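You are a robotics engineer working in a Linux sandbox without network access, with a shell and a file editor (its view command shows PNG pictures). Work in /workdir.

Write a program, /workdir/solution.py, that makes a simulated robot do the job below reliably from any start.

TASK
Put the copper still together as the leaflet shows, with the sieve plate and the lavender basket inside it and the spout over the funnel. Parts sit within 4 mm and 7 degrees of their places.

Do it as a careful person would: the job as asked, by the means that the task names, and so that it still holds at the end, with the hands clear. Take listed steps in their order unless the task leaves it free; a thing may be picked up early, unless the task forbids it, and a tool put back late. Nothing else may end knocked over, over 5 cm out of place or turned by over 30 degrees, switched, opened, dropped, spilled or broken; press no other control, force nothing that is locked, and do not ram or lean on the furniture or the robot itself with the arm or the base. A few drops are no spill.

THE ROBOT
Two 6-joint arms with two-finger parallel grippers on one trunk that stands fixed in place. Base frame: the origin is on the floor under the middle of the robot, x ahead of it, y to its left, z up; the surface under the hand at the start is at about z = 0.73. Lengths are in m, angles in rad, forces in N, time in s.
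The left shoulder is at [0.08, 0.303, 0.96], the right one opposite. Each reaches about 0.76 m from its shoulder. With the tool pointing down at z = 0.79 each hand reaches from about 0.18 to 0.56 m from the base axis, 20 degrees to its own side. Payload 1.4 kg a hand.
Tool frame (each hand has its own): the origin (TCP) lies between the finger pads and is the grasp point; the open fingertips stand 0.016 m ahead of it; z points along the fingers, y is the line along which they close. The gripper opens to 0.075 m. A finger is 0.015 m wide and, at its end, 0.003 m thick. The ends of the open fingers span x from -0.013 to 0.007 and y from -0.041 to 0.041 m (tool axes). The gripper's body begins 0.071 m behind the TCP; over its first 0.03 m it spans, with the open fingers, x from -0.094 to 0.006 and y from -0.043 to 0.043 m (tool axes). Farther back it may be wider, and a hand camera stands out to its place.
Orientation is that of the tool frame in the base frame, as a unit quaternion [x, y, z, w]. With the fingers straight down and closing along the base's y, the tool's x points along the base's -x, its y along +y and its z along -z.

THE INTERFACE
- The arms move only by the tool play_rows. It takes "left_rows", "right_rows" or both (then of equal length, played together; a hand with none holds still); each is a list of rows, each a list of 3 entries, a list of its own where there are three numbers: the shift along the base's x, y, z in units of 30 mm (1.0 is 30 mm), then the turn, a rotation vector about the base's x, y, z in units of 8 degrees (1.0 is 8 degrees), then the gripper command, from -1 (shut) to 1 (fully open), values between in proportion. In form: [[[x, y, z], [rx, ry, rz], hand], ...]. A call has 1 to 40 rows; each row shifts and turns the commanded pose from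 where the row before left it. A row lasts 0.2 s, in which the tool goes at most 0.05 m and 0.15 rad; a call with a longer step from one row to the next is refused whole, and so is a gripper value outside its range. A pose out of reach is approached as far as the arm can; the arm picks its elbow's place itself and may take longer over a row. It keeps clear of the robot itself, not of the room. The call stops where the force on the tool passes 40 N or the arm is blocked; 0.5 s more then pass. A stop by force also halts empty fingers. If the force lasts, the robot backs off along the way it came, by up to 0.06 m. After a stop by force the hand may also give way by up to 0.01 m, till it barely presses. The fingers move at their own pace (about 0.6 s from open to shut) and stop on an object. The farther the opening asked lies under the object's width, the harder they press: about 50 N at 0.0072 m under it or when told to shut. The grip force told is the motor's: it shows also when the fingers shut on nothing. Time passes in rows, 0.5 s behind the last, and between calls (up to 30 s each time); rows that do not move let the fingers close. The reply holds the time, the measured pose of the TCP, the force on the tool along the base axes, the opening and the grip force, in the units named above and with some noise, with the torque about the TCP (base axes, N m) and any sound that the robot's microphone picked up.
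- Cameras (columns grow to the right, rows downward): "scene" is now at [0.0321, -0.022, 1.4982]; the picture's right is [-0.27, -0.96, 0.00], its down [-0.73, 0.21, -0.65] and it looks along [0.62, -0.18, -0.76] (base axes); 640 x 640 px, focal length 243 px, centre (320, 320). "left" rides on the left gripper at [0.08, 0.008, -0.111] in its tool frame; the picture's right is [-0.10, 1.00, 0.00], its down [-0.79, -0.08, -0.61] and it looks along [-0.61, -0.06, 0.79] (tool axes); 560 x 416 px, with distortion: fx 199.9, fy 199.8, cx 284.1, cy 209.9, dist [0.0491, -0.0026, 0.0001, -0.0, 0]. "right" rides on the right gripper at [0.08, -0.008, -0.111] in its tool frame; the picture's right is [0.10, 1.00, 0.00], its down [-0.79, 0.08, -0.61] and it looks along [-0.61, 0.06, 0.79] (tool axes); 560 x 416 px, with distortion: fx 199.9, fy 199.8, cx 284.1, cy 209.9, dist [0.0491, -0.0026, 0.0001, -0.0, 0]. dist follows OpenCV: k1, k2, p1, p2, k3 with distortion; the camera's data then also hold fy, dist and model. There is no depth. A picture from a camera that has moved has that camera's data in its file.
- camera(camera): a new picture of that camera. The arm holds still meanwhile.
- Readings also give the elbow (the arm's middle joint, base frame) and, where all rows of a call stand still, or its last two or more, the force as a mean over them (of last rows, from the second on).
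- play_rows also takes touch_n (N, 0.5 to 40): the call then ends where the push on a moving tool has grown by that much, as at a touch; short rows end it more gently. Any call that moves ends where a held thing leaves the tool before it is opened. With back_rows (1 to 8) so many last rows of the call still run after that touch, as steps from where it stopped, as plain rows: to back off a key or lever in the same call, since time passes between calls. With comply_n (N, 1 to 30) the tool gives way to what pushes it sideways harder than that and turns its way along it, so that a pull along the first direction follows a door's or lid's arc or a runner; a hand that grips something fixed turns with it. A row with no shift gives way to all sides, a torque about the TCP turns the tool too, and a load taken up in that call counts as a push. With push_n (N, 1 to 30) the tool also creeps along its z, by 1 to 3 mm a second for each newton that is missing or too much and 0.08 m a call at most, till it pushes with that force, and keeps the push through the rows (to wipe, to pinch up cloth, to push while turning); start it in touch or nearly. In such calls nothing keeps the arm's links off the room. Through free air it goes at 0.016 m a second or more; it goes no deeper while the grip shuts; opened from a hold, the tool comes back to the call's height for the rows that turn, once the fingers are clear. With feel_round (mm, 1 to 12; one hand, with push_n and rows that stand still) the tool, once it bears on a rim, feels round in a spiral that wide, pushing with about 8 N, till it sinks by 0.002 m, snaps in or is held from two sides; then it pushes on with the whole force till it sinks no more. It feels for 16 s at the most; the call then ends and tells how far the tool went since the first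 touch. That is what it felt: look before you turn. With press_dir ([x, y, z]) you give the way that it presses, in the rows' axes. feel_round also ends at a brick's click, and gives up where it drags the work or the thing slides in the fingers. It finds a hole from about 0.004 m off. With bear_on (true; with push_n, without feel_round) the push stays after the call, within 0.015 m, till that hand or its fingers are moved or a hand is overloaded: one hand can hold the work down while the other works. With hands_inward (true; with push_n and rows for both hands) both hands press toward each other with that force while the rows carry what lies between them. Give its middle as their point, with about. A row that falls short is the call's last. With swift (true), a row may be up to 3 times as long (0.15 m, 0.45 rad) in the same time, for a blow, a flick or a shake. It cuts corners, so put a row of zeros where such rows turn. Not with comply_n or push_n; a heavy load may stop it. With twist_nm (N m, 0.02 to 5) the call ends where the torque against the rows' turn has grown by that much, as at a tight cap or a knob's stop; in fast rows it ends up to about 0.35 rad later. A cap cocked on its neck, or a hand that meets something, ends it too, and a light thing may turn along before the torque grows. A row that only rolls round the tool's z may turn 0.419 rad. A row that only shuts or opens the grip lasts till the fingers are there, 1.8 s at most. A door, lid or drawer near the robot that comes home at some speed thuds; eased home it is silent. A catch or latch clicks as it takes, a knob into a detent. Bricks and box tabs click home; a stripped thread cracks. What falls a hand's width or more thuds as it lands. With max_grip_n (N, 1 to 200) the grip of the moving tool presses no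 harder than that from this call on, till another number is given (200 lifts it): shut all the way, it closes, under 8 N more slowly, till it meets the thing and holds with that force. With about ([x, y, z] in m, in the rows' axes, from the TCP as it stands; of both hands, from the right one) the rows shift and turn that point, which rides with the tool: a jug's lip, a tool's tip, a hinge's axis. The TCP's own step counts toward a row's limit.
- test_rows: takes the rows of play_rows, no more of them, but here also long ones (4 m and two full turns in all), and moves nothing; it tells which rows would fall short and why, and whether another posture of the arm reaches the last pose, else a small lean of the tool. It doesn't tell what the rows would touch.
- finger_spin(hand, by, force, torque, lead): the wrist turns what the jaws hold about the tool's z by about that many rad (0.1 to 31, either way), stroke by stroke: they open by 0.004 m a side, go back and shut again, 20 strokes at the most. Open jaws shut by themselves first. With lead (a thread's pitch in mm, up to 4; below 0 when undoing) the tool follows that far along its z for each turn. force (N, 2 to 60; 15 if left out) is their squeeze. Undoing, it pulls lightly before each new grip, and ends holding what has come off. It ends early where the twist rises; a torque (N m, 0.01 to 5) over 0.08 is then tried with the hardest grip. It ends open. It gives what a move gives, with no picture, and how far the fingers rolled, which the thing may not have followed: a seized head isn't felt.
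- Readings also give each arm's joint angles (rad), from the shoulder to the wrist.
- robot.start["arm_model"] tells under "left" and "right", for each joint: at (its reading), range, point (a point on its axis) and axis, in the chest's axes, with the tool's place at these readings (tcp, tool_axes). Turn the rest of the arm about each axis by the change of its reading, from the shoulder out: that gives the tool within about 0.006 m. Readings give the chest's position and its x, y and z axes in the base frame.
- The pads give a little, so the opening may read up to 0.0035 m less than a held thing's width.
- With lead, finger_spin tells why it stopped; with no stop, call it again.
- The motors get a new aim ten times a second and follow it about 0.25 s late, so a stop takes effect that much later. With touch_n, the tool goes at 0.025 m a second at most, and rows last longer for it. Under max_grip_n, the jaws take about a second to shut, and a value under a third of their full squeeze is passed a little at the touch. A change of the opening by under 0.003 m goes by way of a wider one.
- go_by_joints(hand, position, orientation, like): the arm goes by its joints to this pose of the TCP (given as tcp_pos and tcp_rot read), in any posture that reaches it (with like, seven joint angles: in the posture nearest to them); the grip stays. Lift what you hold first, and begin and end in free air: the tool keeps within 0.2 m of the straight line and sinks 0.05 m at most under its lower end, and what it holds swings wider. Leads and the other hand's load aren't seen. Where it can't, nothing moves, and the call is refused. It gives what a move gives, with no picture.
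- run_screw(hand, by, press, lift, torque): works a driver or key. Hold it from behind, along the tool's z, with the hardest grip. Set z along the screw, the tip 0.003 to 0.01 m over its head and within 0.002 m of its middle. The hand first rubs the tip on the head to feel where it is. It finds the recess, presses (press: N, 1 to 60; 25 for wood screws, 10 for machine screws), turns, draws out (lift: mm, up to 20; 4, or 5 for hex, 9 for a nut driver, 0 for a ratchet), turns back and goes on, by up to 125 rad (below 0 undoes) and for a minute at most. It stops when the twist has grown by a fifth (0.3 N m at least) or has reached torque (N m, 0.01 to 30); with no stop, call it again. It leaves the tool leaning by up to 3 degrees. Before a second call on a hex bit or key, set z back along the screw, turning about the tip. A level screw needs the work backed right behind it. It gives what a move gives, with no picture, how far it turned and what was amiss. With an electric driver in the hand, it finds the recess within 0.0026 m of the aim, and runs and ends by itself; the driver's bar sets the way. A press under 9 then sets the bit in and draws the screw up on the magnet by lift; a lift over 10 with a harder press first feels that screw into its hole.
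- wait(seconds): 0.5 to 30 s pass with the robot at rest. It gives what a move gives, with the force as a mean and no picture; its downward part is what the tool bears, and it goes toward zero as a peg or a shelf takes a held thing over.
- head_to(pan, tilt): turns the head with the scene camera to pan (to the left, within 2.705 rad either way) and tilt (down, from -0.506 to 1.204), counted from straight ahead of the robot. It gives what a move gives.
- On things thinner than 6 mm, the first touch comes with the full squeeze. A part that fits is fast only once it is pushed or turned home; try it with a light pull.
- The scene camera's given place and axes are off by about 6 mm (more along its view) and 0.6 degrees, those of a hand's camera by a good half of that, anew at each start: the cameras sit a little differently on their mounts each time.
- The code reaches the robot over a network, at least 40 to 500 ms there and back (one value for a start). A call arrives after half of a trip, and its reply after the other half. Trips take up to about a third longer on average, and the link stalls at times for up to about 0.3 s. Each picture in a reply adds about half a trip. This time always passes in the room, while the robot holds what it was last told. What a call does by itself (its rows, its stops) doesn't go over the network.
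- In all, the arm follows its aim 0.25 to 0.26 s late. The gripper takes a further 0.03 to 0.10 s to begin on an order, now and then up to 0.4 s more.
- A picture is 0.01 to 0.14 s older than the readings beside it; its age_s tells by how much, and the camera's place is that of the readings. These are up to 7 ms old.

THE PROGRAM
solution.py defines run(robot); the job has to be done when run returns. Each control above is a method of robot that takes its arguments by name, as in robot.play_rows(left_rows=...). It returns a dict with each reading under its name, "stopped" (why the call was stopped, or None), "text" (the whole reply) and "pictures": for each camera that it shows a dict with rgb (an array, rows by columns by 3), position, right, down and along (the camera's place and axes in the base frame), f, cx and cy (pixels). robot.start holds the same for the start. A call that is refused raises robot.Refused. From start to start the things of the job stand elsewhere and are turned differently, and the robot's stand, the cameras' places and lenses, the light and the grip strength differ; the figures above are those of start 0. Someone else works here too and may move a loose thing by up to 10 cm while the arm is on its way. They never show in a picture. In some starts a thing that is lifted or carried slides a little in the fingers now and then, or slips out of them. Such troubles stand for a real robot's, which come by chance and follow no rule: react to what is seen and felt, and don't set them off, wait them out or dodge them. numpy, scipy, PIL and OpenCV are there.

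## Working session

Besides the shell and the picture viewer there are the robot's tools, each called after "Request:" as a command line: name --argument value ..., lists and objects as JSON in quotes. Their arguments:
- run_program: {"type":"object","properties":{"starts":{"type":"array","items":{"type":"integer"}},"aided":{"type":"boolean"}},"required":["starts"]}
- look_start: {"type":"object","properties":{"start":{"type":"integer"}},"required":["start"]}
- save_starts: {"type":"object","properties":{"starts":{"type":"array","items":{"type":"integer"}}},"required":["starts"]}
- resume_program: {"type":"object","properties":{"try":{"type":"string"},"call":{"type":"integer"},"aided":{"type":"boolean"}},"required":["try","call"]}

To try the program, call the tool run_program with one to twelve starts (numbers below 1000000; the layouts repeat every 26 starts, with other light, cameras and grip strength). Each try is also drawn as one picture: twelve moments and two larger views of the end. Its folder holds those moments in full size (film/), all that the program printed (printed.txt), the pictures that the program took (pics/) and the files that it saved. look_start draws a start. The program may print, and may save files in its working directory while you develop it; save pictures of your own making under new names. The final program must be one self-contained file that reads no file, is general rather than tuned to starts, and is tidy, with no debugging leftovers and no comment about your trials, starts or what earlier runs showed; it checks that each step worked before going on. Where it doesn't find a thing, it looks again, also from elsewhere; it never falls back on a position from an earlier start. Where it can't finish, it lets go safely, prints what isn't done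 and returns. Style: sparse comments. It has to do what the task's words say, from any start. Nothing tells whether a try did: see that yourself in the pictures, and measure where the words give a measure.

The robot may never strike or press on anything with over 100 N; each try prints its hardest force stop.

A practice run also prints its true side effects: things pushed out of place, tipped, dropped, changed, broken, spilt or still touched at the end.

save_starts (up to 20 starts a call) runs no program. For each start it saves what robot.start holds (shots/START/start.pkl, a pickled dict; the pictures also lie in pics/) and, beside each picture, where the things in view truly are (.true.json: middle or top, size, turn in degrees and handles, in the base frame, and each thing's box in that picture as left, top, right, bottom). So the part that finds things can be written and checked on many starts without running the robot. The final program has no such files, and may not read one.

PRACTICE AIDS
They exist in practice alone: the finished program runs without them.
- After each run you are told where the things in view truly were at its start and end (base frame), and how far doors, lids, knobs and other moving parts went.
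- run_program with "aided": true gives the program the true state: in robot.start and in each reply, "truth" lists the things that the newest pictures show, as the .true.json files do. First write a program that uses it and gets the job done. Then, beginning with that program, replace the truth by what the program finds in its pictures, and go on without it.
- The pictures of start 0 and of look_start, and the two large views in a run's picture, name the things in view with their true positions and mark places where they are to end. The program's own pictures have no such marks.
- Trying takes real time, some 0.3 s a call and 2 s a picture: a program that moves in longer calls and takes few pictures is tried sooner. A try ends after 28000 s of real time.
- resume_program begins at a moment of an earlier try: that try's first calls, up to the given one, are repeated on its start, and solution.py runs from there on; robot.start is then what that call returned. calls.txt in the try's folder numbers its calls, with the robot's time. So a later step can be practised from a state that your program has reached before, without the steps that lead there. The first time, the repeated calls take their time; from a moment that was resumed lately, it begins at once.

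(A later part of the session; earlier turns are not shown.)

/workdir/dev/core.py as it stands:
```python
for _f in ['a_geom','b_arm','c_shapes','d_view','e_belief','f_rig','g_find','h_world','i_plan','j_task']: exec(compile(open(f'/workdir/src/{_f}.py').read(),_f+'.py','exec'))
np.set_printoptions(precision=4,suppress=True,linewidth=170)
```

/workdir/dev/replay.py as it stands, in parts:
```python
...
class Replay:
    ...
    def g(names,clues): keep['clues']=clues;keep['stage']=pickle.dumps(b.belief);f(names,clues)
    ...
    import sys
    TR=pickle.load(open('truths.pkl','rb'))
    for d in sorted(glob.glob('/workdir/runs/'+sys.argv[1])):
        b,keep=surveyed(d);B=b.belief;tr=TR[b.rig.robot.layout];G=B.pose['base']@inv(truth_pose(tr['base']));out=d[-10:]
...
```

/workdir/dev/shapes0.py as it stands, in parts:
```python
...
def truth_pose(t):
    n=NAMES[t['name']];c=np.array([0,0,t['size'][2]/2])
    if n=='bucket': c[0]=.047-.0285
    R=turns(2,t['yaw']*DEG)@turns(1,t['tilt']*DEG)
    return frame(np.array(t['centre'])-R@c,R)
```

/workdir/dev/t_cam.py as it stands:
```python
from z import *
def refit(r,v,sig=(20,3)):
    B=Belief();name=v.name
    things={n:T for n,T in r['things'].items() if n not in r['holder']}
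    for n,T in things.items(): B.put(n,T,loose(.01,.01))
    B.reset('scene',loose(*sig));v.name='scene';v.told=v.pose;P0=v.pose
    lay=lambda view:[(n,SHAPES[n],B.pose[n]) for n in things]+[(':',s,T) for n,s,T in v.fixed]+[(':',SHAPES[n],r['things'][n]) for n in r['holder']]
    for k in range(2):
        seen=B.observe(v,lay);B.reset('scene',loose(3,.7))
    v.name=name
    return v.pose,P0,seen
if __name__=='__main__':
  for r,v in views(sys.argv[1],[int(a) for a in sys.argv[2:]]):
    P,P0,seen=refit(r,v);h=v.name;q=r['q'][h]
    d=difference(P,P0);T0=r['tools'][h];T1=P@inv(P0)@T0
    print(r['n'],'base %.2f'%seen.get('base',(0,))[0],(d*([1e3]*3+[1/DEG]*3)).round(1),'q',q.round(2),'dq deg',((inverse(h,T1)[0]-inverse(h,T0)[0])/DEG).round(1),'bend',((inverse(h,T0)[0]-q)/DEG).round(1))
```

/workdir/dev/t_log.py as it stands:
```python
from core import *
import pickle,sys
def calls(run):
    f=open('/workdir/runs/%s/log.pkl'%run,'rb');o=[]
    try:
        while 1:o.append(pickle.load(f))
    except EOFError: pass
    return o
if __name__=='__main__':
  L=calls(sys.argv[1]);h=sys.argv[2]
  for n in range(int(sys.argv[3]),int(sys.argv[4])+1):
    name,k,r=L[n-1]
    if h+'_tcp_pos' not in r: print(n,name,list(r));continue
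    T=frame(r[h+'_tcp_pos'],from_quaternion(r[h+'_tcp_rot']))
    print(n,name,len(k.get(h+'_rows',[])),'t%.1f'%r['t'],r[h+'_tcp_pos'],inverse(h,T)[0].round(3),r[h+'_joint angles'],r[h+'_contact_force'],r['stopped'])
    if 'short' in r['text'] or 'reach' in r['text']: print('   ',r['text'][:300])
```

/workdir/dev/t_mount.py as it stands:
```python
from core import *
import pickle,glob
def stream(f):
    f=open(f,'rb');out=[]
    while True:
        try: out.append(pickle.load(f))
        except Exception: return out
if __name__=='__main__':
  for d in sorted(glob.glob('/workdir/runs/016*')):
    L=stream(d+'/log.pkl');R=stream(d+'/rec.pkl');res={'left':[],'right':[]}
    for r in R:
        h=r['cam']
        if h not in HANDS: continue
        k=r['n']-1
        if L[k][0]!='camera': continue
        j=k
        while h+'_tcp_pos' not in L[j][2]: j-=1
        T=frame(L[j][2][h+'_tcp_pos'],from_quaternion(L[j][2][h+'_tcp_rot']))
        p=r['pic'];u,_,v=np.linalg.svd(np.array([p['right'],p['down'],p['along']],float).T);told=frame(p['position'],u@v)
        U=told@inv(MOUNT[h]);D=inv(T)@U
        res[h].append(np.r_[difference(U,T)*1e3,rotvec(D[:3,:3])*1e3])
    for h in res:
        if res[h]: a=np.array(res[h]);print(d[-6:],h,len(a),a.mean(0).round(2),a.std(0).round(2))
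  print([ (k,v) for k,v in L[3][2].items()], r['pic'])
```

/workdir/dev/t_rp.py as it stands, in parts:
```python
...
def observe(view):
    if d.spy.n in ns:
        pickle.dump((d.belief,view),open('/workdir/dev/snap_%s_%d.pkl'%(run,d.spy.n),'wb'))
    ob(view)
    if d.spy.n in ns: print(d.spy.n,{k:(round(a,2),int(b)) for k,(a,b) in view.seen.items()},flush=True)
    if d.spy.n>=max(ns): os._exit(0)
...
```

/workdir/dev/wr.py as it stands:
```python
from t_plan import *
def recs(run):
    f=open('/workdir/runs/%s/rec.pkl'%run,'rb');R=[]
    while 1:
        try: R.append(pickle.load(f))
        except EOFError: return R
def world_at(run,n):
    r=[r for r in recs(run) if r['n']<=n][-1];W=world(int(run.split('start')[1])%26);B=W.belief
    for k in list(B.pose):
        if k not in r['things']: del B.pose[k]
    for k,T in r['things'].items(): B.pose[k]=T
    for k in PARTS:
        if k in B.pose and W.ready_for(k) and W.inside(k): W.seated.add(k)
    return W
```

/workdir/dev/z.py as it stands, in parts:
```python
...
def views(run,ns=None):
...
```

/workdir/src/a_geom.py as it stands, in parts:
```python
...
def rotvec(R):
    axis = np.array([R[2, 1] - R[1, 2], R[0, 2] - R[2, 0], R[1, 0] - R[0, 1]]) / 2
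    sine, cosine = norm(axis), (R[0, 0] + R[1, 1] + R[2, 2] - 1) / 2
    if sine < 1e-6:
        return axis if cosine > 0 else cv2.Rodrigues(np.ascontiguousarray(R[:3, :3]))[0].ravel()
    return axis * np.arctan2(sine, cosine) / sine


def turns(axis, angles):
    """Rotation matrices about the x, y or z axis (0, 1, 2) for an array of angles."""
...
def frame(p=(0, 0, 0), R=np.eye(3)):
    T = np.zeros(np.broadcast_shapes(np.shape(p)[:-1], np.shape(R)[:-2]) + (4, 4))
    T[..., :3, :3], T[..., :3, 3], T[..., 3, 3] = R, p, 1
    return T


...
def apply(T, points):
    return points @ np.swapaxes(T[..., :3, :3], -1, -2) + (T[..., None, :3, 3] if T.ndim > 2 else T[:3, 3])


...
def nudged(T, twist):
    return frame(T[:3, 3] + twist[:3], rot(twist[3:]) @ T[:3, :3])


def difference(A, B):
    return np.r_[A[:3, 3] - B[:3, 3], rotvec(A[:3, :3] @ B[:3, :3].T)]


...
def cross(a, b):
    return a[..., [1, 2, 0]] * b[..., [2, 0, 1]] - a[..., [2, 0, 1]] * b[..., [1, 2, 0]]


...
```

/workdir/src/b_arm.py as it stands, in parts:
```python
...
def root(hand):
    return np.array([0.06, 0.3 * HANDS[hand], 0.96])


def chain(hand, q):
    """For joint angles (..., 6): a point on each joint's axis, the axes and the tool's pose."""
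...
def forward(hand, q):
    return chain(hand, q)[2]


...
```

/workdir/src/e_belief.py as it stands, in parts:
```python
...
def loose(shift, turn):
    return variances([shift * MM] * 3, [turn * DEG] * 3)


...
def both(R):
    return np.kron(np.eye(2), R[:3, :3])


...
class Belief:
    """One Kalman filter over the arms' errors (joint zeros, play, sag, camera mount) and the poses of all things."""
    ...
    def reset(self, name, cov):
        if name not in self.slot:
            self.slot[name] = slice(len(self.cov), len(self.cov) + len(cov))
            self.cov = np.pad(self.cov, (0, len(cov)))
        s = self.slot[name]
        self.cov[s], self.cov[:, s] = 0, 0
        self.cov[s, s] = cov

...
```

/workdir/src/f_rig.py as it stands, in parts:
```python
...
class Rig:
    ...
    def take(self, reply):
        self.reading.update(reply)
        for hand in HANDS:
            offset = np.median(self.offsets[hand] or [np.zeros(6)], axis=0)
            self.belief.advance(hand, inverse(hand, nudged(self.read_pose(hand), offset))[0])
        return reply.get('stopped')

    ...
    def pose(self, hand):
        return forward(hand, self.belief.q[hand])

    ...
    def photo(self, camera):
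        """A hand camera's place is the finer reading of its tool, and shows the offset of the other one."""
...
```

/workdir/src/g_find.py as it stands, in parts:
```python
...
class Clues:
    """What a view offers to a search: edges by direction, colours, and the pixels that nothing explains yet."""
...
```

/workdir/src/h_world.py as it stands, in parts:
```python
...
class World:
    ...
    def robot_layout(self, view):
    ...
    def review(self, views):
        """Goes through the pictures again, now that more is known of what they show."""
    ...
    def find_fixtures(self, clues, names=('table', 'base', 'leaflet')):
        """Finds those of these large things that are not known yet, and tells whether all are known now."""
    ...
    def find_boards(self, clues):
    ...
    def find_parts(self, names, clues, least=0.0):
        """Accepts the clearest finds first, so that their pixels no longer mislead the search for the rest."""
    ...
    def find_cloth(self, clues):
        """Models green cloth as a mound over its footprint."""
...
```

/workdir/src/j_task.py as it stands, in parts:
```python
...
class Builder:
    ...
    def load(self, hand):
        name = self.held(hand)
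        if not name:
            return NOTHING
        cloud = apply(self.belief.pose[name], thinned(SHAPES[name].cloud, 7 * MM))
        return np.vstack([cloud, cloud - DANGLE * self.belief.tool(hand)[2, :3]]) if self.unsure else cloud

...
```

```bash
cd /workdir/dev; python t_cam.py 026_start2 70 72 74 82 84 86 88 106 108 2>&1 | cut -c1-150; python t_cam.py 024_start19 33 37 41 45 | cut -c1-150;  python t_cam.py 024_start21 514 | cut -c1-150; python t_cam.py 025_start25 584 466 | cut -c1-150; python t_cam.py 025_start5 555 569| cut -c1-150; python t_log.py 026_start2 right 69 72;python t_log.py 026_start2 left 81 86
```

```text
70 base 0.75 [-0.2 -0.1 -0.1  0.  -0.   0. ] q [0.11 0.66 1.59 0.78 0.02 0.12] dq deg [-0.  -0.1  0.1 -0.1  0.   0. ] bend [ 0.3 -0.4  1.  -0.3 -1.7 -
72 base 0.71 [ 3.1 -4.   3.1  1.3  1.4 -0.6] q [ 0.22  0.64  1.39  1.19 -0.32 -1.76] dq deg [-1.   0.9 -1.6  1.6  1.6  0.5] bend [ 0.6 -0.4  1.3 -0.4 
74 base 0.74 [-0.5  0.  -0.7 -0.  -0.2  0. ] q [-0.23  0.71  1.47  1.3  -0.05  0.27] dq deg [-0.  -0.2  0.3 -0.4  0.   0. ] bend [ 0.5 -0.4  0.8 -0.8 
82 base 0.58 [-3.8 -3.9  1.4  1.2 -1.2 -0. ] q [-0.01  1.09  0.67  1.38  0.01  1.88] dq deg [-0.6 -2.9  4.8 -3.2  1.2  0.5] bend [ 0.3 -0.7  1.5 -0.7 
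84 base 0.76 [-0.5 -0.2 -0.6  0.  -0.1  0. ] q [-0.13  0.59  1.61  1.29 -0.02  0.18] dq deg [-0.  -0.1  0.2 -0.3  0.   0.1] bend [ 0.4 -0.4  0.8 -0.8 
86 base 0.63 [ 0.3 -1.2  0.6 -0.3 -1.1 -0.8] q [-1.04 -0.08  2.37  1.05  0.67  1.92] dq deg [-0.4 -0.3 -0.  -0.6  0.8 -0.3] bend [-0.1  0.5  0.6 -0.1 
88 base 0.64 [ 2.5 -0.1  2.1  0.2  0.5 -0.2] q [ 0.04 -0.06  2.28  0.94 -0.34 -1.57] dq deg [-0.2  0.6 -0.9  0.8  0.2 -0.1] bend [-0.1 -0.4  1.1 -0.3 
106 base 0.70 [ 0.4  0.1  0.4 -0.   0.1  0. ] q [ 0.38  0.47  1.75  0.92  0.02 -0.07] dq deg [-0.   0.1 -0.2  0.2  0.   0. ] bend [ 0.4 -0.4  0.9 -0.4
108 base 0.68 [ 0.9  1.3 -2.5  1.1 -0.7  0. ] q [-0.11  0.28  2.06  0.9   0.71  1.75] dq deg [-0.2 -0.   0.4 -0.7  1.2  0.4] bend [-0.1 -0.4  0.7 -0.3
33 base 0.00 [-3.9  0.3  5.   0.7 -0.1 -0.5] q [-0.09  1.03  0.71  1.07 -0.12 -0.36] dq deg [-0.2 -1.8  2.4 -0.5  0.6 -0.5] bend [ 0.2  1.6 -2.5  1.9 
37 base 0.00 [-3.3  1.1  0.1 -0.1  0.3  0.1] q [-0.12  1.22  0.58  0.97 -0.05 -0.04] dq deg [ 0.1 -1.8  3.5 -1.5 -0.2  0.1] bend [-0.1  1.8 -3.4  2.4 
41 base 0.00 [-2.4 -0.7  2.4  0.8  0.2  0. ] q [-0.08  1.33  0.56  0.91 -0.15 -0.05] dq deg [-0.2 -1.4  2.2 -0.7  0.9 -0. ] bend [-0.   1.2 -2.1  1.9 
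45 base 0.00 [-4.6  1.2 -1.5 -0.2  0.1  0.2] q [-0.08  1.29  0.52  0.99 -0.15 -0.06] dq deg [ 0.2 -3.5  7.4 -3.8 -0.2  0.1] bend [-0.1  2.  -3.7  2.5 
514 base 0.00 [ 0.  -2.6  1.8  0.1  0.3  0.4] q [ 0.49  0.63  1.71  0.47 -0.01  0.08] dq deg [-0.3 -0.3  0.   0.5  0.4  0.6] bend [-1.  -0.1  0.7 -0.1
584 base 0.19 [ 0.7 -1.  -1.   0.1 -0.1  0.2] q [ 0.63  1.01  0.8   1.   -0.11 -0.3 ] dq deg [-0.1 -0.2  0.5 -0.5  0.1  0.3] bend [-1.1  1.2 -1.6  1.1
555 base 0.16 [ 3.5 -1.1 -2.6 -0.3 -0.  -0.2] q [ 0.02  1.02  0.83  0.65 -0.38 -0.4 ] dq deg [-0.1  1.3 -1.9  0.5 -0.3  0.1] bend [-0.8 -1.2  2.8 -0.8
569 base 0.22 [ 3.3 -0.8 -2.8 -0.3 -0.  -0.2] q [ 0.02  1.02  0.82  0.65 -0.38 -0.4 ] dq deg [-0.   1.2 -1.7  0.4 -0.3  0.1] bend [-0.9 -1.2  2.9 -0.8
69 play_rows 6 t134.6 [0.4527, -0.2589, 0.8197] [0.108 0.656 1.588 0.78  0.023 0.119] [0.108, 0.654, 0.0, 1.588, 0.78, 1.546, -0.12] [-0.1, 0.4, -1.4] None
70 camera ['stopped', 'text', 'taken']
71 play_rows 21 t139.9 [0.4636, -0.2217, 0.8704] [ 0.217  0.635  1.403  1.183 -0.315 -1.759] [0.216, 0.635, 0.0, 1.401, 1.183, 1.885, 1.758] [0.4, -1.2, -0.4] None
72 camera ['stopped', 'text', 'taken']
81 play_rows 0 t164.9 [0.2251, 0.3163, 1.0073] [ 0.098 -0.446  2.045  1.308  0.001  0.002] [-0.098, -0.447, 0.0, 2.046, 1.307, 1.571, 0.003] [0.0, -0.3, 0.4] None
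82 camera ['stopped', 'text', 'taken']
83 play_rows 0 t171.0 [0.2251, 0.3163, 1.0073] [ 0.098 -0.446  2.045  1.308  0.001  0.002] [-0.098, -0.447, 0.0, 2.046, 1.307, 1.571, 0.003] [-0.8, -0.1, 0.2] None
84 camera ['stopped', 'text', 'taken']
85 play_rows 0 t175.8 [0.2251, 0.3163, 1.0074] [ 0.098 -0.446  2.044  1.308  0.001  0.002] [-0.098, -0.447, 0.0, 2.046, 1.307, 1.571, 0.003] [0.1, -1.0, -0.8] None
86 camera ['stopped', 'text', 'taken']
```

```bash
cd /workdir/dev; cat > t_e.py <<'E'
from wr import *
def data(run):
    D={h:[] for h in HANDS}
    for r in recs(run):
        if not r['holder']: continue
        n,h=next(iter(r['holder'].items()));F=r['truth']
        if n not in F or r['cam']!=h or n in('bucket','swan') or F[n]['tilt']>10 or r['seen'].get(n,(0,))[0]<.55: continue
        bel=apply(r['things'][n],F[n]['size'][2]/2*Z);T=r['tools'][h];R=forward(h,r['q'][h])
        D[h].append((r['n'],r['q'][h],T[:3,3]-(bel-F[n]['centre'])-R[:3,3],difference(T,R)))
    return D
if __name__=='__main__':
    D=data(sys.argv[1])
    for n,q,e,d in D[sys.argv[2]][int(sys.argv[3]):int(sys.argv[4])]:
        S=turns(2,-q[0])
        print(n,q.round(2),'lean %.0f'%((q[1:4].sum()-np.pi)/DEG),'e',(e*1e3).round(1),'e arm',(S@e*1e3).round(1),'rot arm',(S@d[3:]/DEG).round(1))
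E
python t_e.py 026_start7 right 0 60
```

```text
101 [ 0.22  0.38  2.29  0.24 -0.    0.04] lean -13 e [1.1 3.3 5.8] e arm [1.8 2.9 5.8] rot arm [ 0.8 -6.2  0.3]
132 [ 0.37  1.01  1.31  0.83 -0.68  1.74] lean 0 e [-8.6  2.5  1. ] e arm [-7.1  5.5  1. ] rot arm [ 1.  -6.2  0.1]
134 [ 0.39  1.03  1.31  0.82 -0.71  1.73] lean 1 e [-9.4  1.9  0.2] e arm [-8.   5.4  0.2] rot arm [ 1.  -6.2  0.2]
138 [ 0.39  1.05  1.31  0.79 -0.71  1.73] lean 0 e [-8.9  2.2 -0. ] e arm [-7.4  5.4 -0. ] rot arm [ 1.  -6.2  0.2]
145 [ 0.39  1.09  1.3   0.75 -0.72  1.73] lean 1 e [-9.5  2.6  0.7] e arm [-7.8  6.   0.7] rot arm [ 1.  -6.2  0.3]
165 [-0.2   0.33  2.16  0.42  0.04  0.18] lean -13 e [-1.9 -5.3  8. ] e arm [-0.8 -5.6  8. ] rot arm [ 1.3 -6.2  0.3]
192 [-0.05  0.46  1.97  0.48  0.01  0.09] lean -13 e [ 2.5 -0.8  5.5] e arm [ 2.5 -0.7  5.5] rot arm [ 1.1 -6.1  0.5]
196 [ 0.23  0.97  1.07  0.92 -0.08 -0.08] lean -11 e [-0.5  3.2  1.6] e arm [0.2 3.2 1.6] rot arm [ 0.9 -5.8  0.2]
233 [ 0.22  0.92  1.17  0.83 -0.05 -0.1 ] lean -13 e [-3.7  2.6  5.6] e arm [-3.   3.3  5.6] rot arm [ 0.8 -5.8  0.3]
235 [ 0.22  0.9   1.16  0.84 -0.04 -0.1 ] lean -14 e [-4.1  4.1  5.6] e arm [-3.1  4.9  5.6] rot arm [ 0.9 -5.8  0.5]
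237 [ 0.23  0.93  1.09  0.92 -0.09 -0.09] lean -12 e [-3.9  2.7  5.4] e arm [-3.2  3.6  5.4] rot arm [ 0.9 -5.8  0.2]
241 [ 0.23  0.96  1.11  0.89 -0.09 -0.09] lean -11 e [-4.3  3.3  5.1] e arm [-3.4  4.2  5.1] rot arm [ 0.9 -5.8  0.2]
255 [ 0.22  0.96  1.22  0.73 -0.06 -0.1 ] lean -14 e [-2.5  2.   5.7] e arm [-2.   2.5  5.7] rot arm [ 0.7 -5.8  0.3]
303 [ 0.95  0.95  1.21  1.08 -0.    0.61] lean 6 e [-10.8  15.2  -8.3] e arm [ 6.1 17.6 -8.3] rot arm [ 0.1 -5.5  0. ]
305 [ 0.36  1.27  0.49  1.46 -0.01 -1.94] lean 5 e [-16.8   0.5  -2.6] e arm [-15.6   6.4  -2.6] rot arm [ 0.5 -5.6  0.2]
329 [ 0.36  1.21  0.65  1.38 -0.02 -1.95] lean 6 e [-8.1  1.7 -0.4] e arm [-7.   4.5 -0.4] rot arm [ 0.4 -5.6 -0.4]
331 [ 0.37  1.21  0.67  1.35 -0.01 -1.95] lean 6 e [-8.   1.5 -0.3] e arm [-6.9  4.3 -0.3] rot arm [ 0.3 -5.6 -0.4]
341 [ 0.86  0.95  1.18  1.1  -0.01 -0.48] lean 5 e [-6.8 12.  -6.5] e arm [ 4.6 13.  -6.5] rot arm [ 0.1 -5.6 -0.2]
343 [ 0.86  0.98  1.21  1.05 -0.   -0.47] lean 5 e [-7.5 12.6 -6.2] e arm [ 4.6 13.9 -6.2] rot arm [ 0.1 -5.6 -0.1]
369 [ 0.97  0.94  1.24  1.07 -0.    0.74] lean 6 e [-10.3  14.7  -8.1] e arm [ 6.3 16.9 -8.1] rot arm [ 0.2 -5.6 -0. ]
371 [ 0.37  1.22  0.63  1.41 -0.02 -1.94] lean 7 e [-11.7   2.2  -0.9] e arm [-10.1   6.3  -0.9] rot arm [ 0.5 -5.7 -0. ]
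373 [ 0.36  1.23  0.63  1.37 -0.01 -1.95] lean 5 e [-11.    2.7  -0.7] e arm [-9.3  6.5 -0.7] rot arm [ 0.5 -5.6  0.1]
391 [ 0.85  0.94  1.23  1.06  0.   -0.59] lean 5 e [-8.5 13.5 -6. ] e arm [ 4.5 15.3 -6. ] rot arm [ 0.1 -5.5  0.1]
393 [ 0.84  0.97  1.23  1.04  0.   -0.58] lean 5 e [-8.6 13.  -6.2] e arm [ 3.9 15.1 -6.2] rot arm [ 0.1 -5.6  0.1]
419 [ 0.95  0.96  1.23  1.07 -0.    0.62] lean 7 e [-10.2  15.2  -9.3] e arm [ 6.4 17.1 -9.3] rot arm [ 0.2 -5.6 -0. ]
421 [ 0.37  1.29  0.49  1.48 -0.01 -1.95] lean 7 e [-16.7  -0.1  -2.3] e arm [-15.6   5.9  -2.3] rot arm [ 0.5 -5.7  0.3]
445 [ 0.83  0.93  1.24  1.05  0.01 -0.57] lean 5 e [-7.1 12.1 -6.3] e arm [ 4.2 13.4 -6.3] rot arm [ 0.2 -5.6 -0.1]
447 [ 0.84  0.96  1.26  1.03  0.   -0.59] lean 6 e [-7.3 11.4 -6.2] e arm [ 3.7 13.1 -6.2] rot arm [ 0.2 -5.6 -0.1]
473 [ 0.22  0.94  1.17  0.81 -0.05 -0.1 ] lean -13 e [-4.1  3.   6.2] e arm [-3.4  3.8  6.2] rot arm [ 0.9 -5.8  0.5]
475 [ 0.22  0.86  1.21  0.81 -0.05 -0.09] lean -15 e [-3.7  2.9  7.1] e arm [-3.   3.7  7.1] rot arm [ 0.9 -5.9  0.5]
477 [ 0.23  0.93  1.07  0.93 -0.09 -0.09] lean -12 e [-4.1  3.   4.7] e arm [-3.3  3.9  4.7] rot arm [ 0.9 -5.8  0.3]
482 [ 0.24  0.95  1.11  0.88 -0.1  -0.09] lean -12 e [-4.5  3.6  5.4] e arm [-3.5  4.5  5.4] rot arm [ 0.9 -5.8  0.3]
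499 [ 0.19  0.84  1.28  0.72  0.04 -0.1 ] lean -17 e [-2.4  4.1  6.4] e arm [-1.6  4.5  6.4] rot arm [ 0.8 -5.8  0.7]
504 [ 0.19  0.84  1.35  0.64  0.02 -0.09] lean -18 e [-2.   3.2  6.9] e arm [-1.4  3.5  6.9] rot arm [ 0.9 -5.9  0.6]
523 [ 0.22  0.91  1.29  0.66 -0.05 -0.09] lean -16 e [-2.4  4.9  6.1] e arm [-1.3  5.3  6.1] rot arm [ 1.1 -6.   0.6]
542 [ 0.95  0.95  1.25  1.06 -0.    0.61] lean 6 e [-9.8 14.  -8.2] e arm [ 5.7 16.1 -8.2] rot arm [ 0.2 -5.6 -0. ]
544 [ 0.37  1.27  0.51  1.46 -0.02 -1.95] lean 6 e [-15.2   2.1  -1.7] e arm [-13.4   7.5  -1.7] rot arm [ 0.5 -6.   0.2]
564 [ 0.85  0.94  1.2   1.08 -0.01 -0.47] lean 5 e [-8.  12.5 -5.7] e arm [ 4.1 14.3 -5.7] rot arm [ 0.1 -5.5 -0.1]
566 [ 0.85  0.97  1.23  1.04  0.   -0.47] lean 5 e [-7.6 12.  -6.3] e arm [ 4.  13.7 -6.3] rot arm [ 0.1 -5.6 -0.2]
594 [ 0.67  0.93  1.4   1.02  0.34 -1.31] lean 11 e [-6.3  8.5 -3.5] e arm [ 0.3 10.6 -3.5] rot arm [ 0.  -5.7  0. ]
596 [ 0.63  1.1   0.95  1.11 -0.34  1.87] lean 1 e [-9.4  8.9 -0.6] e arm [-2.4 12.7 -0.6] rot arm [ 0.7 -5.7  0.4]
598 [ 0.62  1.09  1.03  1.02 -0.37  1.88] lean 0 e [-9.3  9.2 -0.3] e arm [-2.2 12.9 -0.3] rot arm [ 0.8 -5.7  0.4]
602 [ 0.63  1.09  1.06  0.99 -0.36  1.88] lean -0 e [-8.3  7.6 -0.1] e arm [-2.3 11.  -0.1] rot arm [ 0.8 -5.7  0.2]
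609 [ 0.63  1.12  1.06  0.95 -0.37  1.87] lean -0 e [-8.5  7.3  0.8] e arm [-2.5 10.9  0.8] rot arm [ 0.8 -5.7  0.2]
629 [0.21 0.56 1.99 0.36 0.02 0.08] lean -13 e [0.3 2.5 5.4] e arm [0.9 2.4 5.4] rot arm [ 0.9 -6.1  0.4]
631 [ 0.09  0.86  1.15  0.89 -0.02 -0.1 ] lean -14 e [-1.2  2.7  4.3] e arm [-1.   2.8  4.3] rot arm [ 1.  -5.9  0.7]
633 [ 0.08  0.87  1.15  0.88 -0.02 -0.1 ] lean -14 e [-0.4  1.4  4.6] e arm [-0.3  1.5  4.6] rot arm [ 1.  -5.9  0.7]
637 [ 0.08  0.89  1.17  0.85 -0.02 -0.11] lean -14 e [-0.8  1.   4.3] e arm [-0.7  1.1  4.3] rot arm [ 0.9 -5.9  0.6]
645 [ 0.08  0.91  1.22  0.77 -0.01 -0.11] lean -14 e [-0.5  0.8  4.8] e arm [-0.4  0.8  4.8] rot arm [ 0.9 -5.9  0.6]
800 [-0.71  0.32  2.07  0.35 -0.06 -0.03] lean -22 e [ -2.6 -14.7   7.9] e arm [  7.7 -12.8   7.9] rot arm [ 1.8 -5.8  0.7]
802 [0.19 0.64 1.05 1.04 0.03 0.06] lean -24 e [-0.5  2.8  8.2] e arm [0.  2.9 8.2] rot arm [ 0.9 -5.8  0.6]
804 [0.21 0.64 1.05 1.04 0.01 0.04] lean -24 e [-0.9  3.1  7.8] e arm [-0.3  3.2  7.8] rot arm [ 0.9 -5.8  0.6]
808 [0.21 0.64 1.11 0.99 0.01 0.04] lean -23 e [-0.7  4.3  7.9] e arm [0.2 4.4 7.9] rot arm [ 0.9 -5.8  0.7]
821 [0.21 0.65 1.35 0.72 0.01 0.04] lean -24 e [-1.3  2.5  8.7] e arm [-0.8  2.8  8.7] rot arm [ 0.9 -5.9  0.7]
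840 [ 0.78  0.51  2.26 -0.22 -0.06 -0.05] lean -34 e [-8.   9.7 10.9] e arm [ 1.1 12.5 10.9] rot arm [ 0.4 -5.7  0.8]
842 [0.41 0.59 1.43 0.53 0.12 0.17] lean -34 e [-4.7  7.4 11.1] e arm [-1.4  8.7 11.1] rot arm [ 0.6 -5.7  1. ]
844 [0.4  0.59 1.45 0.51 0.13 0.17] lean -34 e [-4.8  7.2 10.8] e arm [-1.6  8.5 10.8] rot arm [ 0.6 -5.7  1. ]
848 [0.4  0.61 1.48 0.47 0.13 0.17] lean -33 e [-4.2  7.1 10.9] e arm [-1.1  8.2 10.9] rot arm [ 0.6 -5.7  1. ]
857 [0.4  0.64 1.53 0.39 0.13 0.17] lean -34 e [-5.1  5.7 12. ] e arm [-2.5  7.3 12. ] rot arm [ 0.6 -5.7  1. ]
913 [0.97 1.05 1.11 0.39 0.04 0.05] lean -34 e [-11.5  12.4   5.7] e arm [ 3.7 16.5  5.7] rot arm [ 0.2 -5.2  0.9]
```

```bash
cd /workdir/dev; cat > t_meas.py <<'E'
"""free camera refits of all recorded hand views of a run -> meas_RUN.pkl"""
from z import *
from shapes0 import truth_pose
def refit(r,v):
    B=Belief();name=v.name
    things={n:T for n,T in r['things'].items() if n not in r['holder']}
    for n,T in things.items(): B.put(n,T,loose(.3,.2) if n in PARTS else loose(.05,.02))
    v.name='scene';v.told=v.pose;best=None
    lay=lambda view:[(n,SHAPES[n],B.pose[n]) for n in things]+[(':',s,T) for n,s,T in v.fixed]+[(':',SHAPES[n],r['things'][n]) for n in r['holder']]
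    for sig in ((8,1.5),(3,.7),(3,.7)):
        B.reset('scene',loose(*sig));seen=B.observe(v,lay)
    s=np.array(list(seen.values())).reshape(-1,2);v.name=name
    return v.pose,B.cov[B.slot['scene'],B.slot['scene']],s[:,0]@s[:,1]/(s[:,1].sum()+1e-9),s[:,1].sum()
out=[];last=0
for r,v in views(sys.argv[1]):
    if r['cam'] not in HANDS or r['n']==last or sum(e for n,(s,e) in r['seen'].items() if ':' not in n and n not in r['holder'])<280: continue
    last=r['n'];P0=v.pose;P,C,c,e=refit(r,v)
    out.append(dict(n=r['n'],hand=r['cam'],q=r['q'][r['cam']],P=P,P0=P0,C=C,clar=c,edges=e,held=bool(r['holder']),base=r['things'].get('base'),truth=r['truth'].get('base'),tag=r['tag']))
pickle.dump(out,open('meas_%s.pkl'%sys.argv[1],'wb'));print(len(out))
E
export OMP_NUM_THREADS=1 OPENBLAS_NUM_THREADS=1; time (python t_meas.py 026_start7 & python t_meas.py 026_start2; wait)
```

```text
224
302
real	4m34.257s
user	8m5.317s
sys	0m1.866s
```

```bash
cd /workdir/dev; cat > t_id.py <<'E'
from core import *
import pickle,sys
from scipy.optimize import least_squares
def jac(h,q):
    p,a,T=chain(h,q);return np.vstack([cross(a,T[:3,3]-p).T,a.T])
def model(kind,h,q,x):
    # x: zeros 0:6 give 6:11 stand 11:17 lens 17:23 shift 23:26 damp 26
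    d=x[:6]+sag(h,q)@(COMPLIANCE+x[6:11]);S=nudged(frame(root(h)),x[11:17])@frame(-root(h))
    if kind!='A':
        Jq=jac(h,q+d*(kind in 'CE'));t=np.r_[x[23:26],0,0,0]
        if kind in 'BC': d=d+Jq.T@np.linalg.solve(Jq@Jq.T+np.eye(6)*x[26]**2,t)
        else: d=d+Jq[:3].T@np.linalg.solve(Jq[:3]@Jq[:3].T+np.eye(3)*x[26]**2,t[:3])
    return S@forward(h,q+d)@MOUNT[h]@frame(x[17:20],rot(x[20:23]))
SD=np.r_[np.array([1,1.3,1.5,2.5,2.5,2.5])*DEG,[0.004, 0.005, 0.015, 0.04, 0.05],[8*MM]*3,np.array([.7,1,.7])*DEG,np.array([2.5,2.5,4])*MM,[.5*DEG]*3,[15*MM]*3,.02]
def res(kind,h,M,x):
    o=[]
    for m in M:
        P=model(kind,h,m['q'],x);D=inv(P)@m['P'];o.append(np.r_[D[:3,3],rotvec(D[:3,:3])])
    return np.array(o)
def fit_(kind,h,M):
    Ws=[]
    for m in M:
        p,a,T=chain(h,m['q']);c=m['P'];Jq=both(c).T@np.vstack([cross(a,c[:3,3]-p).T,a.T])
        Ws.append(np.linalg.inv(np.linalg.cholesky(m['C']+Jq@np.diag(SLACK**2)@Jq.T+loose(.3,.05))))
    Ws=np.array(Ws);x0=np.zeros(27);x0[26]=.01
    f=lambda u:np.r_[(Ws@res(kind,h,M,x0+u*SD)[...,None]).ravel(),u]
    s=least_squares(f,np.zeros(27),loss='soft_l1',f_scale=2,max_nfev=25)
    x=x0+s.x*SD;return x,norm(f(s.x)[:-27].reshape(-1,6),axis=1),res(kind,h,M,x)
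if __name__=='__main__':
  h=sys.argv[2];M=[m for m in pickle.load(open('meas_%s.pkl'%sys.argv[1],'rb')) if m['hand']==h and m['clar']>.58]
  print(len(M))
  for kind in sys.argv[3]:
    x,c,r=fit_(kind,h,M)
    print(kind,'chi mean %.2f p90 %.2f max %.1f'%(c.mean(),np.percentile(c,90),c.max()),'rms mm %.2f deg %.2f'%(np.sqrt((r[:,:3]**2).sum(1).mean())*1e3,np.sqrt((r[:,3:]**2).sum(1).mean())/DEG),'Z',(x[:6]/DEG).round(1),'G',x[6:11].round(3),'S',(x[11:14]*1e3).round(1),(x[14:17]/DEG).round(1),'L',(x[17:20]*1e3).round(1),'shift',(x[23:26]*1e3).round(1),'damp %.3f'%x[26])
    for k in np.argsort(-c)[:int(sys.argv[4])]: print('    ',M[k]['n'],M[k]['q'].round(2),'%.1f'%c[k],(r[k,:3]*1e3).round(1),(r[k,3:]/DEG).round(1))
E
export OMP_NUM_THREADS=1 OPENBLAS_NUM_THREADS=1; time (python t_id.py 026_start7 right ABCD 6 > /tmp/a.txt & python t_id.py 026_start2 right ABCD 6 > /tmp/b.txt; wait); cat /tmp/a.txt /tmp/b.txt
```

```text
248
A chi mean 3.24 p90 5.33 max 23.8 rms mm 2.39 deg 0.20 Z [ 0.4  1.  -0.3 -6.2  1.2 -0.1] G [-0.008  0.018 -0.039 -0.002  0.043] S [-11.3  -4.3   3.6] [-0.1 -1.   0.2] L [ 0.1 -2.7  5. ] shift [0. 0. 0.] damp 0.010
     305 [ 0.36  1.27  0.49  1.46 -0.01 -1.94] 23.8 [-12.    2.    0.1] [0.2 0.7 0.2]
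     421 [ 0.37  1.29  0.49  1.48 -0.01 -1.95] 23.8 [-12.4   2.    1.5] [0.1 0.4 0. ]
     373 [ 0.36  1.23  0.63  1.37 -0.01 -1.95] 17.8 [-9.3  0.2  1.7] [-0.1  0.1 -0.2]
     218 [0.29 1.09 0.63 1.52 0.   1.77] 15.9 [ 7.3 -1.1  2.6] [-0.1 -0.   0.1]
     529 [0.28 1.09 0.63 1.52 0.   1.8 ] 15.1 [ 7.1 -1.   2.3] [-0.1 -0.1  0.1]
     329 [ 0.36  1.21  0.65  1.38 -0.02 -1.95] 14.0 [-6.3  1.6  3. ] [-0. -0. -0.]
B chi mean 2.04 p90 3.04 max 7.5 rms mm 1.22 deg 0.19 Z [ 0.4  1.   0.1 -6.4  1.2 -0.1] G [-0.004  0.002 -0.003 -0.009  0.023] S [17.4 -1.  -0.3] [-0.1 -1.2  0.2] L [ 0.1 -2.2  4.2] shift [-27.   -2.8   4.6] damp -0.015
     1090 [ 0.14  0.77  1.3   0.71 -0.56 -0.8 ] 7.5 [-2.1  1.3 -2. ] [0.  0.3 0.2]
     1096 [ 0.13  0.77  1.29  0.71 -0.57 -0.78] 7.4 [-2.3  0.9 -1.7] [0.  0.2 0.2]
     1088 [ 0.13  0.76  1.31  0.71 -0.56 -0.78] 7.2 [-2.3  0.8 -1.5] [-0.   0.2  0.2]
     1106 [ 0.14  0.77  1.31  0.7  -0.56 -0.8 ] 7.1 [-2.1  1.1 -1.8] [0.1 0.2 0.2]
     321 [ 0.43  0.81  1.23  1.34  0.3  -1.19] 7.0 [ 1.8  3.2 -0.1] [ 0.3 -0.1  0.1]
     1098 [ 0.14  0.77  1.29  0.71 -0.56 -0.79] 7.0 [-2.   1.3 -1.8] [0.  0.2 0.2]
C chi mean 2.08 p90 3.08 max 7.6 rms mm 1.21 deg 0.20 Z [ 0.4  0.9  0.  -6.3  1.2 -0.1] G [-0.006  0.    -0.012 -0.009  0.022] S [15.5 -1.4  1.4] [-0.2 -1.   0.2] L [ 0.  -2.2  4.1] shift [-25.5  -2.6   3.2] damp -0.014
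     1090 [ 0.14  0.77  1.3   0.71 -0.56 -0.8 ] 7.6 [-2.   1.4 -2. ] [-0.   0.3  0.2]
     1096 [ 0.13  0.77  1.29  0.71 -0.57 -0.78] 7.5 [-2.3  1.1 -1.7] [-0.   0.2  0.2]
     1088 [ 0.13  0.76  1.31  0.71 -0.56 -0.78] 7.2 [-2.3  1.  -1.5] [-0.   0.2  0.2]
     1106 [ 0.14  0.77  1.31  0.7  -0.56 -0.8 ] 7.2 [-2.   1.3 -1.8] [0.1 0.2 0.2]
     1098 [ 0.14  0.77  1.29  0.71 -0.56 -0.79] 7.1 [-2.   1.5 -1.8] [0.  0.2 0.2]
     321 [ 0.43  0.81  1.23  1.34  0.3  -1.19] 7.1 [ 1.8  3.3 -0.3] [ 0.3 -0.1  0.1]
D chi mean 3.10 p90 4.99 max 22.7 rms mm 2.17 deg 0.20 Z [ 0.4  1.  -0.1 -5.9  1.2 -0.1] G [-0.008  0.006 -0.029 -0.003  0.018] S [-12.   -4.3   3.1] [-0.2 -0.9  0.2] L [ 0.  -2.5  5.1] shift [3.8 0.6 1.2] damp 0.322
     421 [ 0.37  1.29  0.49  1.48 -0.01 -1.95] 22.7 [-12.1   1.7   1.1] [ 0.1  0.4 -0. ]
     305 [ 0.36  1.27  0.49  1.46 -0.01 -1.94] 22.7 [-11.7   1.6  -0.3] [0.2 0.7 0.1]
     373 [ 0.36  1.23  0.63  1.37 -0.01 -1.95] 16.8 [-9.1 -0.2  1.4] [-0.1  0.2 -0.2]
     218 [0.29 1.09 0.63 1.52 0.   1.77] 14.9 [ 7.1 -1.3  2.3] [-0.1 -0.   0.2]
     529 [0.28 1.09 0.63 1.52 0.   1.8 ] 14.1 [ 7.  -1.3  1.9] [-0.1 -0.1  0.2]
     329 [ 0.36  1.21  0.65  1.38 -0.02 -1.95] 13.0 [-6.1  1.2  2.7] [-0.   0.  -0.1]
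194
A chi mean 2.94 p90 4.35 max 14.2 rms mm 1.76 deg 0.30 Z [ 0.1  0.2  0.4  0.2 -0.2 -1.2] G [ 0.    -0.003  0.045 -0.005 -0.001] S [-0.4 -2.5 -2. ] [-0.1 -1.1  0.1] L [ 3.   1.1 -2.7] shift [0. 0. 0.] damp 0.010
     761 [-0.16  0.71  1.44  0.68 -0.   -0.27] 14.2 [-5.8  3.  -5.2] [ 0.6 -0.1  0.8]
     729 [-0.17  0.72  1.38  0.73 -0.   -0.27] 11.7 [-5.6  3.4 -3.9] [ 0.5 -0.1  0.6]
     82 [-0.01  1.09  0.67  1.38  0.01  1.88] 10.0 [ 3.5  2.8 -3.5] [ 0.3 -0.7 -0.1]
     802 [-0.16  0.7   1.46  0.67 -0.01 -0.26] 9.6 [-4.2  3.  -3. ] [0.5 0.  0.5]
     766 [-0.17  0.69  1.46  0.66  0.01 -0.26] 9.5 [-3.3  2.9 -3.4] [0.4 0.1 0.3]
     798 [-0.17  0.8   1.54  0.46 -0.01 -0.26] 7.8 [-3.1  1.4 -0.2] [-0.   0.6 -0.4]
B chi mean 2.91 p90 4.30 max 14.2 rms mm 1.76 deg 0.30 Z [ 0.1  0.2  0.4  0.2 -0.2 -1.2] G [ 0.001 -0.006  0.047 -0.002 -0.002] S [ 8.1 -0.7 -1. ] [-0.1 -1.1  0.1] L [ 3.   1.3 -2.8] shift [-8.4 -1.7 -0.9] damp 0.007
     761 [-0.16  0.71  1.44  0.68 -0.   -0.27] 14.2 [-5.9  3.  -5.1] [ 0.6 -0.1  0.8]
     729 [-0.17  0.72  1.38  0.73 -0.   -0.27] 11.7 [-5.7  3.4 -3.8] [ 0.5 -0.1  0.6]
     802 [-0.16  0.7   1.46  0.67 -0.01 -0.26] 9.6 [-4.3  3.  -2.9] [0.5 0.  0.5]
     766 [-0.17  0.69  1.46  0.66  0.01 -0.26] 9.5 [-3.4  3.  -3.4] [0.4 0.1 0.3]
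     82 [-0.01  1.09  0.67  1.38  0.01  1.88] 8.9 [ 2.6  2.7 -4.1] [ 0.3 -0.7 -0.1]
     798 [-0.17  0.8   1.54  0.46 -0.01 -0.26] 7.9 [-3.2  1.4 -0.1] [-0.   0.6 -0.4]
C chi mean 2.91 p90 4.33 max 14.2 rms mm 1.76 deg 0.30 Z [ 0.1  0.2  0.4  0.2 -0.2 -1.2] G [ 0.001 -0.006  0.047 -0.002 -0.002] S [-8.8 -3.5 -2.8] [-0.1 -1.1  0.1] L [ 3.   1.3 -2.8] shift [8.6 1.  0.7] damp 0.003
     761 [-0.16  0.71  1.44  0.68 -0.   -0.27] 14.2 [-5.9  3.  -5.1] [ 0.6 -0.1  0.8]
     729 [-0.17  0.72  1.38  0.73 -0.   -0.27] 11.7 [-5.7  3.4 -3.8] [ 0.5 -0.1  0.6]
     802 [-0.16  0.7   1.46  0.67 -0.01 -0.26] 9.6 [-4.3  3.  -3. ] [0.5 0.  0.5]
     766 [-0.17  0.69  1.46  0.66  0.01 -0.26] 9.6 [-3.4  3.  -3.4] [0.4 0.1 0.3]
     82 [-0.01  1.09  0.67  1.38  0.01  1.88] 8.7 [ 2.4  2.7 -4.1] [ 0.3 -0.7 -0.1]
     798 [-0.17  0.8   1.54  0.46 -0.01 -0.26] 7.9 [-3.2  1.4 -0.2] [-0.   0.6 -0.4]
D chi mean 2.91 p90 4.08 max 13.9 rms mm 1.74 deg 0.29 Z [ 0.1  0.1  0.4  0.2 -0.2 -1.2] G [ 0.002 -0.002  0.038 -0.02  -0.004] S [-0.3 -3.  -1.6] [-0.1 -1.1  0. ] L [ 3.   1.2 -2.8] shift [-0.2  0.9 -0.8] damp 0.010
     761 [-0.16  0.71  1.44  0.68 -0.   -0.27] 13.9 [-5.7  2.9 -5. ] [ 0.6 -0.1  0.8]
     729 [-0.17  0.72  1.38  0.73 -0.   -0.27] 11.4 [-5.5  3.3 -3.7] [ 0.5 -0.1  0.6]
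     82 [-0.01  1.09  0.67  1.38  0.01  1.88] 10.0 [ 3.4  2.8 -3.4] [ 0.3 -0.7 -0.2]
     802 [-0.16  0.7   1.46  0.67 -0.01 -0.26] 9.3 [-4.1  2.9 -2.9] [0.5 0.  0.5]
     766 [-0.17  0.69  1.46  0.66  0.01 -0.26] 9.2 [-3.2  2.8 -3.2] [0.4 0.1 0.3]
     798 [-0.17  0.8   1.54  0.46 -0.01 -0.26] 7.8 [-3.   1.3 -0.1] [-0.1  0.6 -0.4]
real	4m22.674s
user	6m58.713s
sys	0m0.334s
```

```bash
cd /workdir/dev; python - <<'E'
s=open('t_id.py').read()
s=s.replace("    if kind!='A':\n","    if kind in 'FG':\n        b=q[2]-.24;d=d+np.array([0,-.5,1,-.5,0,0])*x[23]/(b**3+(.05 if kind=='F' else .12))\n    elif kind!='A':\n")
open('t_id.py','w').write(s)
E
export OMP_NUM_THREADS=1 OPENBLAS_NUM_THREADS=1; time (python t_id.py 026_start7 right FG 5 > /tmp/a.txt & python t_id.py 026_start7 left AB 2 > /tmp/b.txt;python t_id.py 026_start2 left AB 2 >> /tmp/b.txt; wait); cat /tmp/a.txt /tmp/b.txt
```

```text
248
F chi mean 2.25 p90 3.28 max 7.8 rms mm 1.28 deg 0.19 Z [ 0.4  0.8  0.3 -6.5  1.2 -0.1] G [-0.006 -0.002 -0.01  -0.015  0.019] S [-8.8 -3.6  4. ] [-0.2 -1.   0.2] L [-0.1 -2.1  4.1] shift [16.9  0.   0. ] damp 0.010
     1090 [ 0.14  0.77  1.3   0.71 -0.56 -0.8 ] 7.8 [-2.1  1.4 -2.1] [0.  0.3 0.2]
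     1096 [ 0.13  0.77  1.29  0.71 -0.57 -0.78] 7.7 [-2.4  1.  -1.8] [0.  0.3 0.2]
     1088 [ 0.13  0.76  1.31  0.71 -0.56 -0.78] 7.4 [-2.4  0.9 -1.5] [-0.   0.2  0.3]
     1106 [ 0.14  0.77  1.31  0.7  -0.56 -0.8 ] 7.4 [-2.1  1.3 -1.9] [0.1 0.2 0.3]
     1098 [ 0.14  0.77  1.29  0.71 -0.56 -0.79] 7.3 [-2.   1.4 -1.8] [0.  0.2 0.2]
G chi mean 2.51 p90 3.79 max 15.1 rms mm 1.54 deg 0.19 Z [ 0.4  0.8  0.3 -6.5  1.2 -0.1] G [-0.005 -0.006 -0.011 -0.017  0.035] S [-8.8 -3.4  3.9] [-0.2 -1.   0.2] L [-0.1 -1.9  4.2] shift [22.  0.  0.] damp 0.010
     305 [ 0.36  1.27  0.49  1.46 -0.01 -1.94] 15.1 [-7.6  1.  -0.7] [0.2 0.7 0.2]
     421 [ 0.37  1.29  0.49  1.48 -0.01 -1.95] 15.1 [-8.   1.1  0.6] [0.1 0.4 0. ]
     373 [ 0.36  1.23  0.63  1.37 -0.01 -1.95] 8.4 [-4.8 -0.8  0.9] [-0.1  0.1 -0.2]
     321 [ 0.43  0.81  1.23  1.34  0.3  -1.19] 7.5 [ 1.9  3.4 -0.4] [ 0.3 -0.1  0.1]
     1090 [ 0.14  0.77  1.3   0.71 -0.56 -0.8 ] 7.4 [-1.9  1.4 -2. ] [-0.   0.3  0.2]
46
A chi mean 1.77 p90 2.76 max 3.8 rms mm 1.11 deg 0.16 Z [ 0.2 -0.1  0.5 -2.4  1.4  1.2] G [ 0.005 -0.001 -0.016 -0.026  0.   ] S [-2.1 -1.2 -3.3] [-0.1 -1.3  0.1] L [ 0.4 -1.1  1.6] shift [0. 0. 0.] damp 0.010
     264 [-0.09  0.79  1.18  1.21 -0.03  0.58] 3.8 [2.1 0.4 0.7] [ 0.  -0.2 -0.2]
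     873 [ 0.08  0.84  1.55  0.09 -0.08 -0.09] 3.3 [-1.8  0.1  1.8] [-0.2 -0.2  0.1]
B chi mean 1.67 p90 2.39 max 3.9 rms mm 1.06 deg 0.16 Z [ 0.2  0.1  0.6 -2.6  1.4  1.2] G [ 0.003 -0.001 -0.015 -0.036  0.001] S [ 1.7 -3.6  8.8] [-0.1 -1.2  0.1] L [ 0.4 -1.1  1.7] shift [ -3.7   2.  -10.8] damp 0.004
     264 [-0.09  0.79  1.18  1.21 -0.03  0.58] 3.9 [2.3 0.6 0.6] [ 0.  -0.2 -0.2]
     873 [ 0.08  0.84  1.55  0.09 -0.08 -0.09] 3.2 [-1.5  0.   1.9] [-0.2 -0.2  0.1]
25
A chi mean 2.40 p90 3.57 max 4.6 rms mm 1.44 deg 0.20 Z [ 0.2  0.5 -0.   0.5 -0.6 -3.2] G [-0.001  0.002 -0.011  0.012  0.001] S [ 0.3 -2.6 -1.7] [-0.  -0.8  0.1] L [-0.6 -1.  -4.9] shift [0. 0. 0.] damp 0.010
     397 [-0.03  0.62  1.74  0.25  0.03  0.08] 4.6 [-2.  -0.9  0.4] [-0.4 -0.2  0.1]
     391 [-0.01  0.54  1.55  0.69  0.01  0.07] 4.6 [2.1 1.2 0.3] [ 0.2 -0.2 -0.2]
B chi mean 2.39 p90 3.53 max 4.7 rms mm 1.43 deg 0.20 Z [ 0.2  0.4 -0.   0.4 -0.6 -3.2] G [-0.001  0.002 -0.011  0.01   0.   ] S [-2.2  0.5  1.9] [-0.  -0.8  0.1] L [-0.6 -0.8 -5. ] shift [ 2.6 -3.3 -3.9] damp 0.013
     391 [-0.01  0.54  1.55  0.69  0.01  0.07] 4.7 [2.2 1.1 0.2] [ 0.2 -0.2 -0.2]
     397 [-0.03  0.62  1.74  0.25  0.03  0.08] 4.6 [-1.9 -0.9  0.4] [-0.4 -0.2  0.1]
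real	1m6.808s
user	1m40.037s
sys	0m0.512s
```

```bash
cd /workdir/dev; ls ../runs | sed 's/_start/ /' | awk '{a[$1]=a[$1]" "$2} END{for(k in a) print k":"a[k]}' | sort; cat > t_sv.py <<'E'
"""surveys again from recorded pictures"""
from replay import *
import sys
class R2(Replay):
    class Refused(Exception):pass
def survey(d,parts=False):
    rb=R2(d);rb.P=sorted(rb.P,key=lambda f:int(f.split('/')[-1].split('_')[0]));b=Builder(rb);W=b.world;views=[];b.note=lambda *a:0
    while 1:
        n,k,r=rb.L[rb.k]
        if n!='camera': b.rig.take(getattr(rb,n)());continue
        v=b.rig.photo(k['camera']);views.append(v)
        if len(views)==1:
            v.fixed=v.blockers=W.robot_layout(v);c=[Clues(v)];W.find_fixtures(c);W.find_boards(c);W.find_cloth(c)
        elif v.name=='scene': break
    W.review(views);b.first=[v.seen for v in views];W.review(views);clues=[Clues(v) for v in views];W.find_fixtures(clues);W.find_boards(clues);W.review(views)
    if parts: W.find_cloth(clues);W.find_parts(list(PARTS),clues);W.review(views)
    return b,views
def clar(seen):
    s=np.array([v for n,v in seen.items() if ':' not in n]).reshape(-1,2);return s[:,0]@s[:,1]/(s[:,1].sum()+1e-9)
if __name__=='__main__':
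    TR=pickle.load(open('truths.pkl','rb'));out=[]
    for d in sys.argv[2:]:
        try: b,views=survey('/workdir/runs/'+d)
        except Exception as e: print(d,repr(e));continue
        B=b.belief;tr=TR[b.rig.robot.layout];g=np.mean([B.pose[n][:3,3]-truth_pose(tr[n])[:3,3] for n in ('base',)],0)
        out.append((d,g,{h:B.error[h].copy() for h in HANDS}))
        print(d,'gauge',(g[:2]*1e3).round(0),'first %.2f/%.2f'%(np.mean([clar(s) for s in b.first]),min(clar(s) for s in b.first if s)),'last %.2f/%.2f'%(np.mean([clar(v.seen) for v in views]),min(clar(v.seen) for v in views if v.seen)),*[' | Z%s S%s%s'%((e[ZEROS]/DEG).round(1),(e[STAND][:3]*1e3).round(0),(e[STAND][3:5]/DEG).round(1)) for e in (B.error[h] for h in HANDS)],flush=True)
    pickle.dump(out,open(sys.argv[1],'wb'))
E
export OMP_NUM_THREADS=1 OPENBLAS_NUM_THREADS=1; time python t_sv.py /tmp/x.pkl 026_start7
```

```text
002: 1
004: 0
005: 0
006: 0 13 15
007: 0 13 14 15 16 17 19
008: 0
009: 0
010: 0
011: 23 3 8
012: 0 1 10 11 12 13 2 4 5 6 7 9
013: 14 15 16 17 18 19 20 21 22 24 25
014: 2 4
015: 0
016: 0 2 4 5 6 7
017: 1
018: 5 7
019: 0 1 12 13 14 3 8 9
020: 8
021: 0
022: 0 10 11 12 14 15 17 8
023: 11
024: 10 16 18 19 20 21 22 23
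025: 2 24 25 4 5 6
026: 10 2 6 7
026_start7 gauge [11.  6.] first 0.67/0.58 last 0.69/0.54  | Z[ 0.1 -0.1 -1.2 -0.6  1.8  2.3] S[ -1.  -2. -12.][ 0.  -1.4]  | Z[ 0.9 -0.3  0.9 -6.7  0.8 -0.9] S[-8. -4.  2.][-0.2 -1.1]
real	0m15.248s
user	0m14.866s
sys	0m0.313s
```

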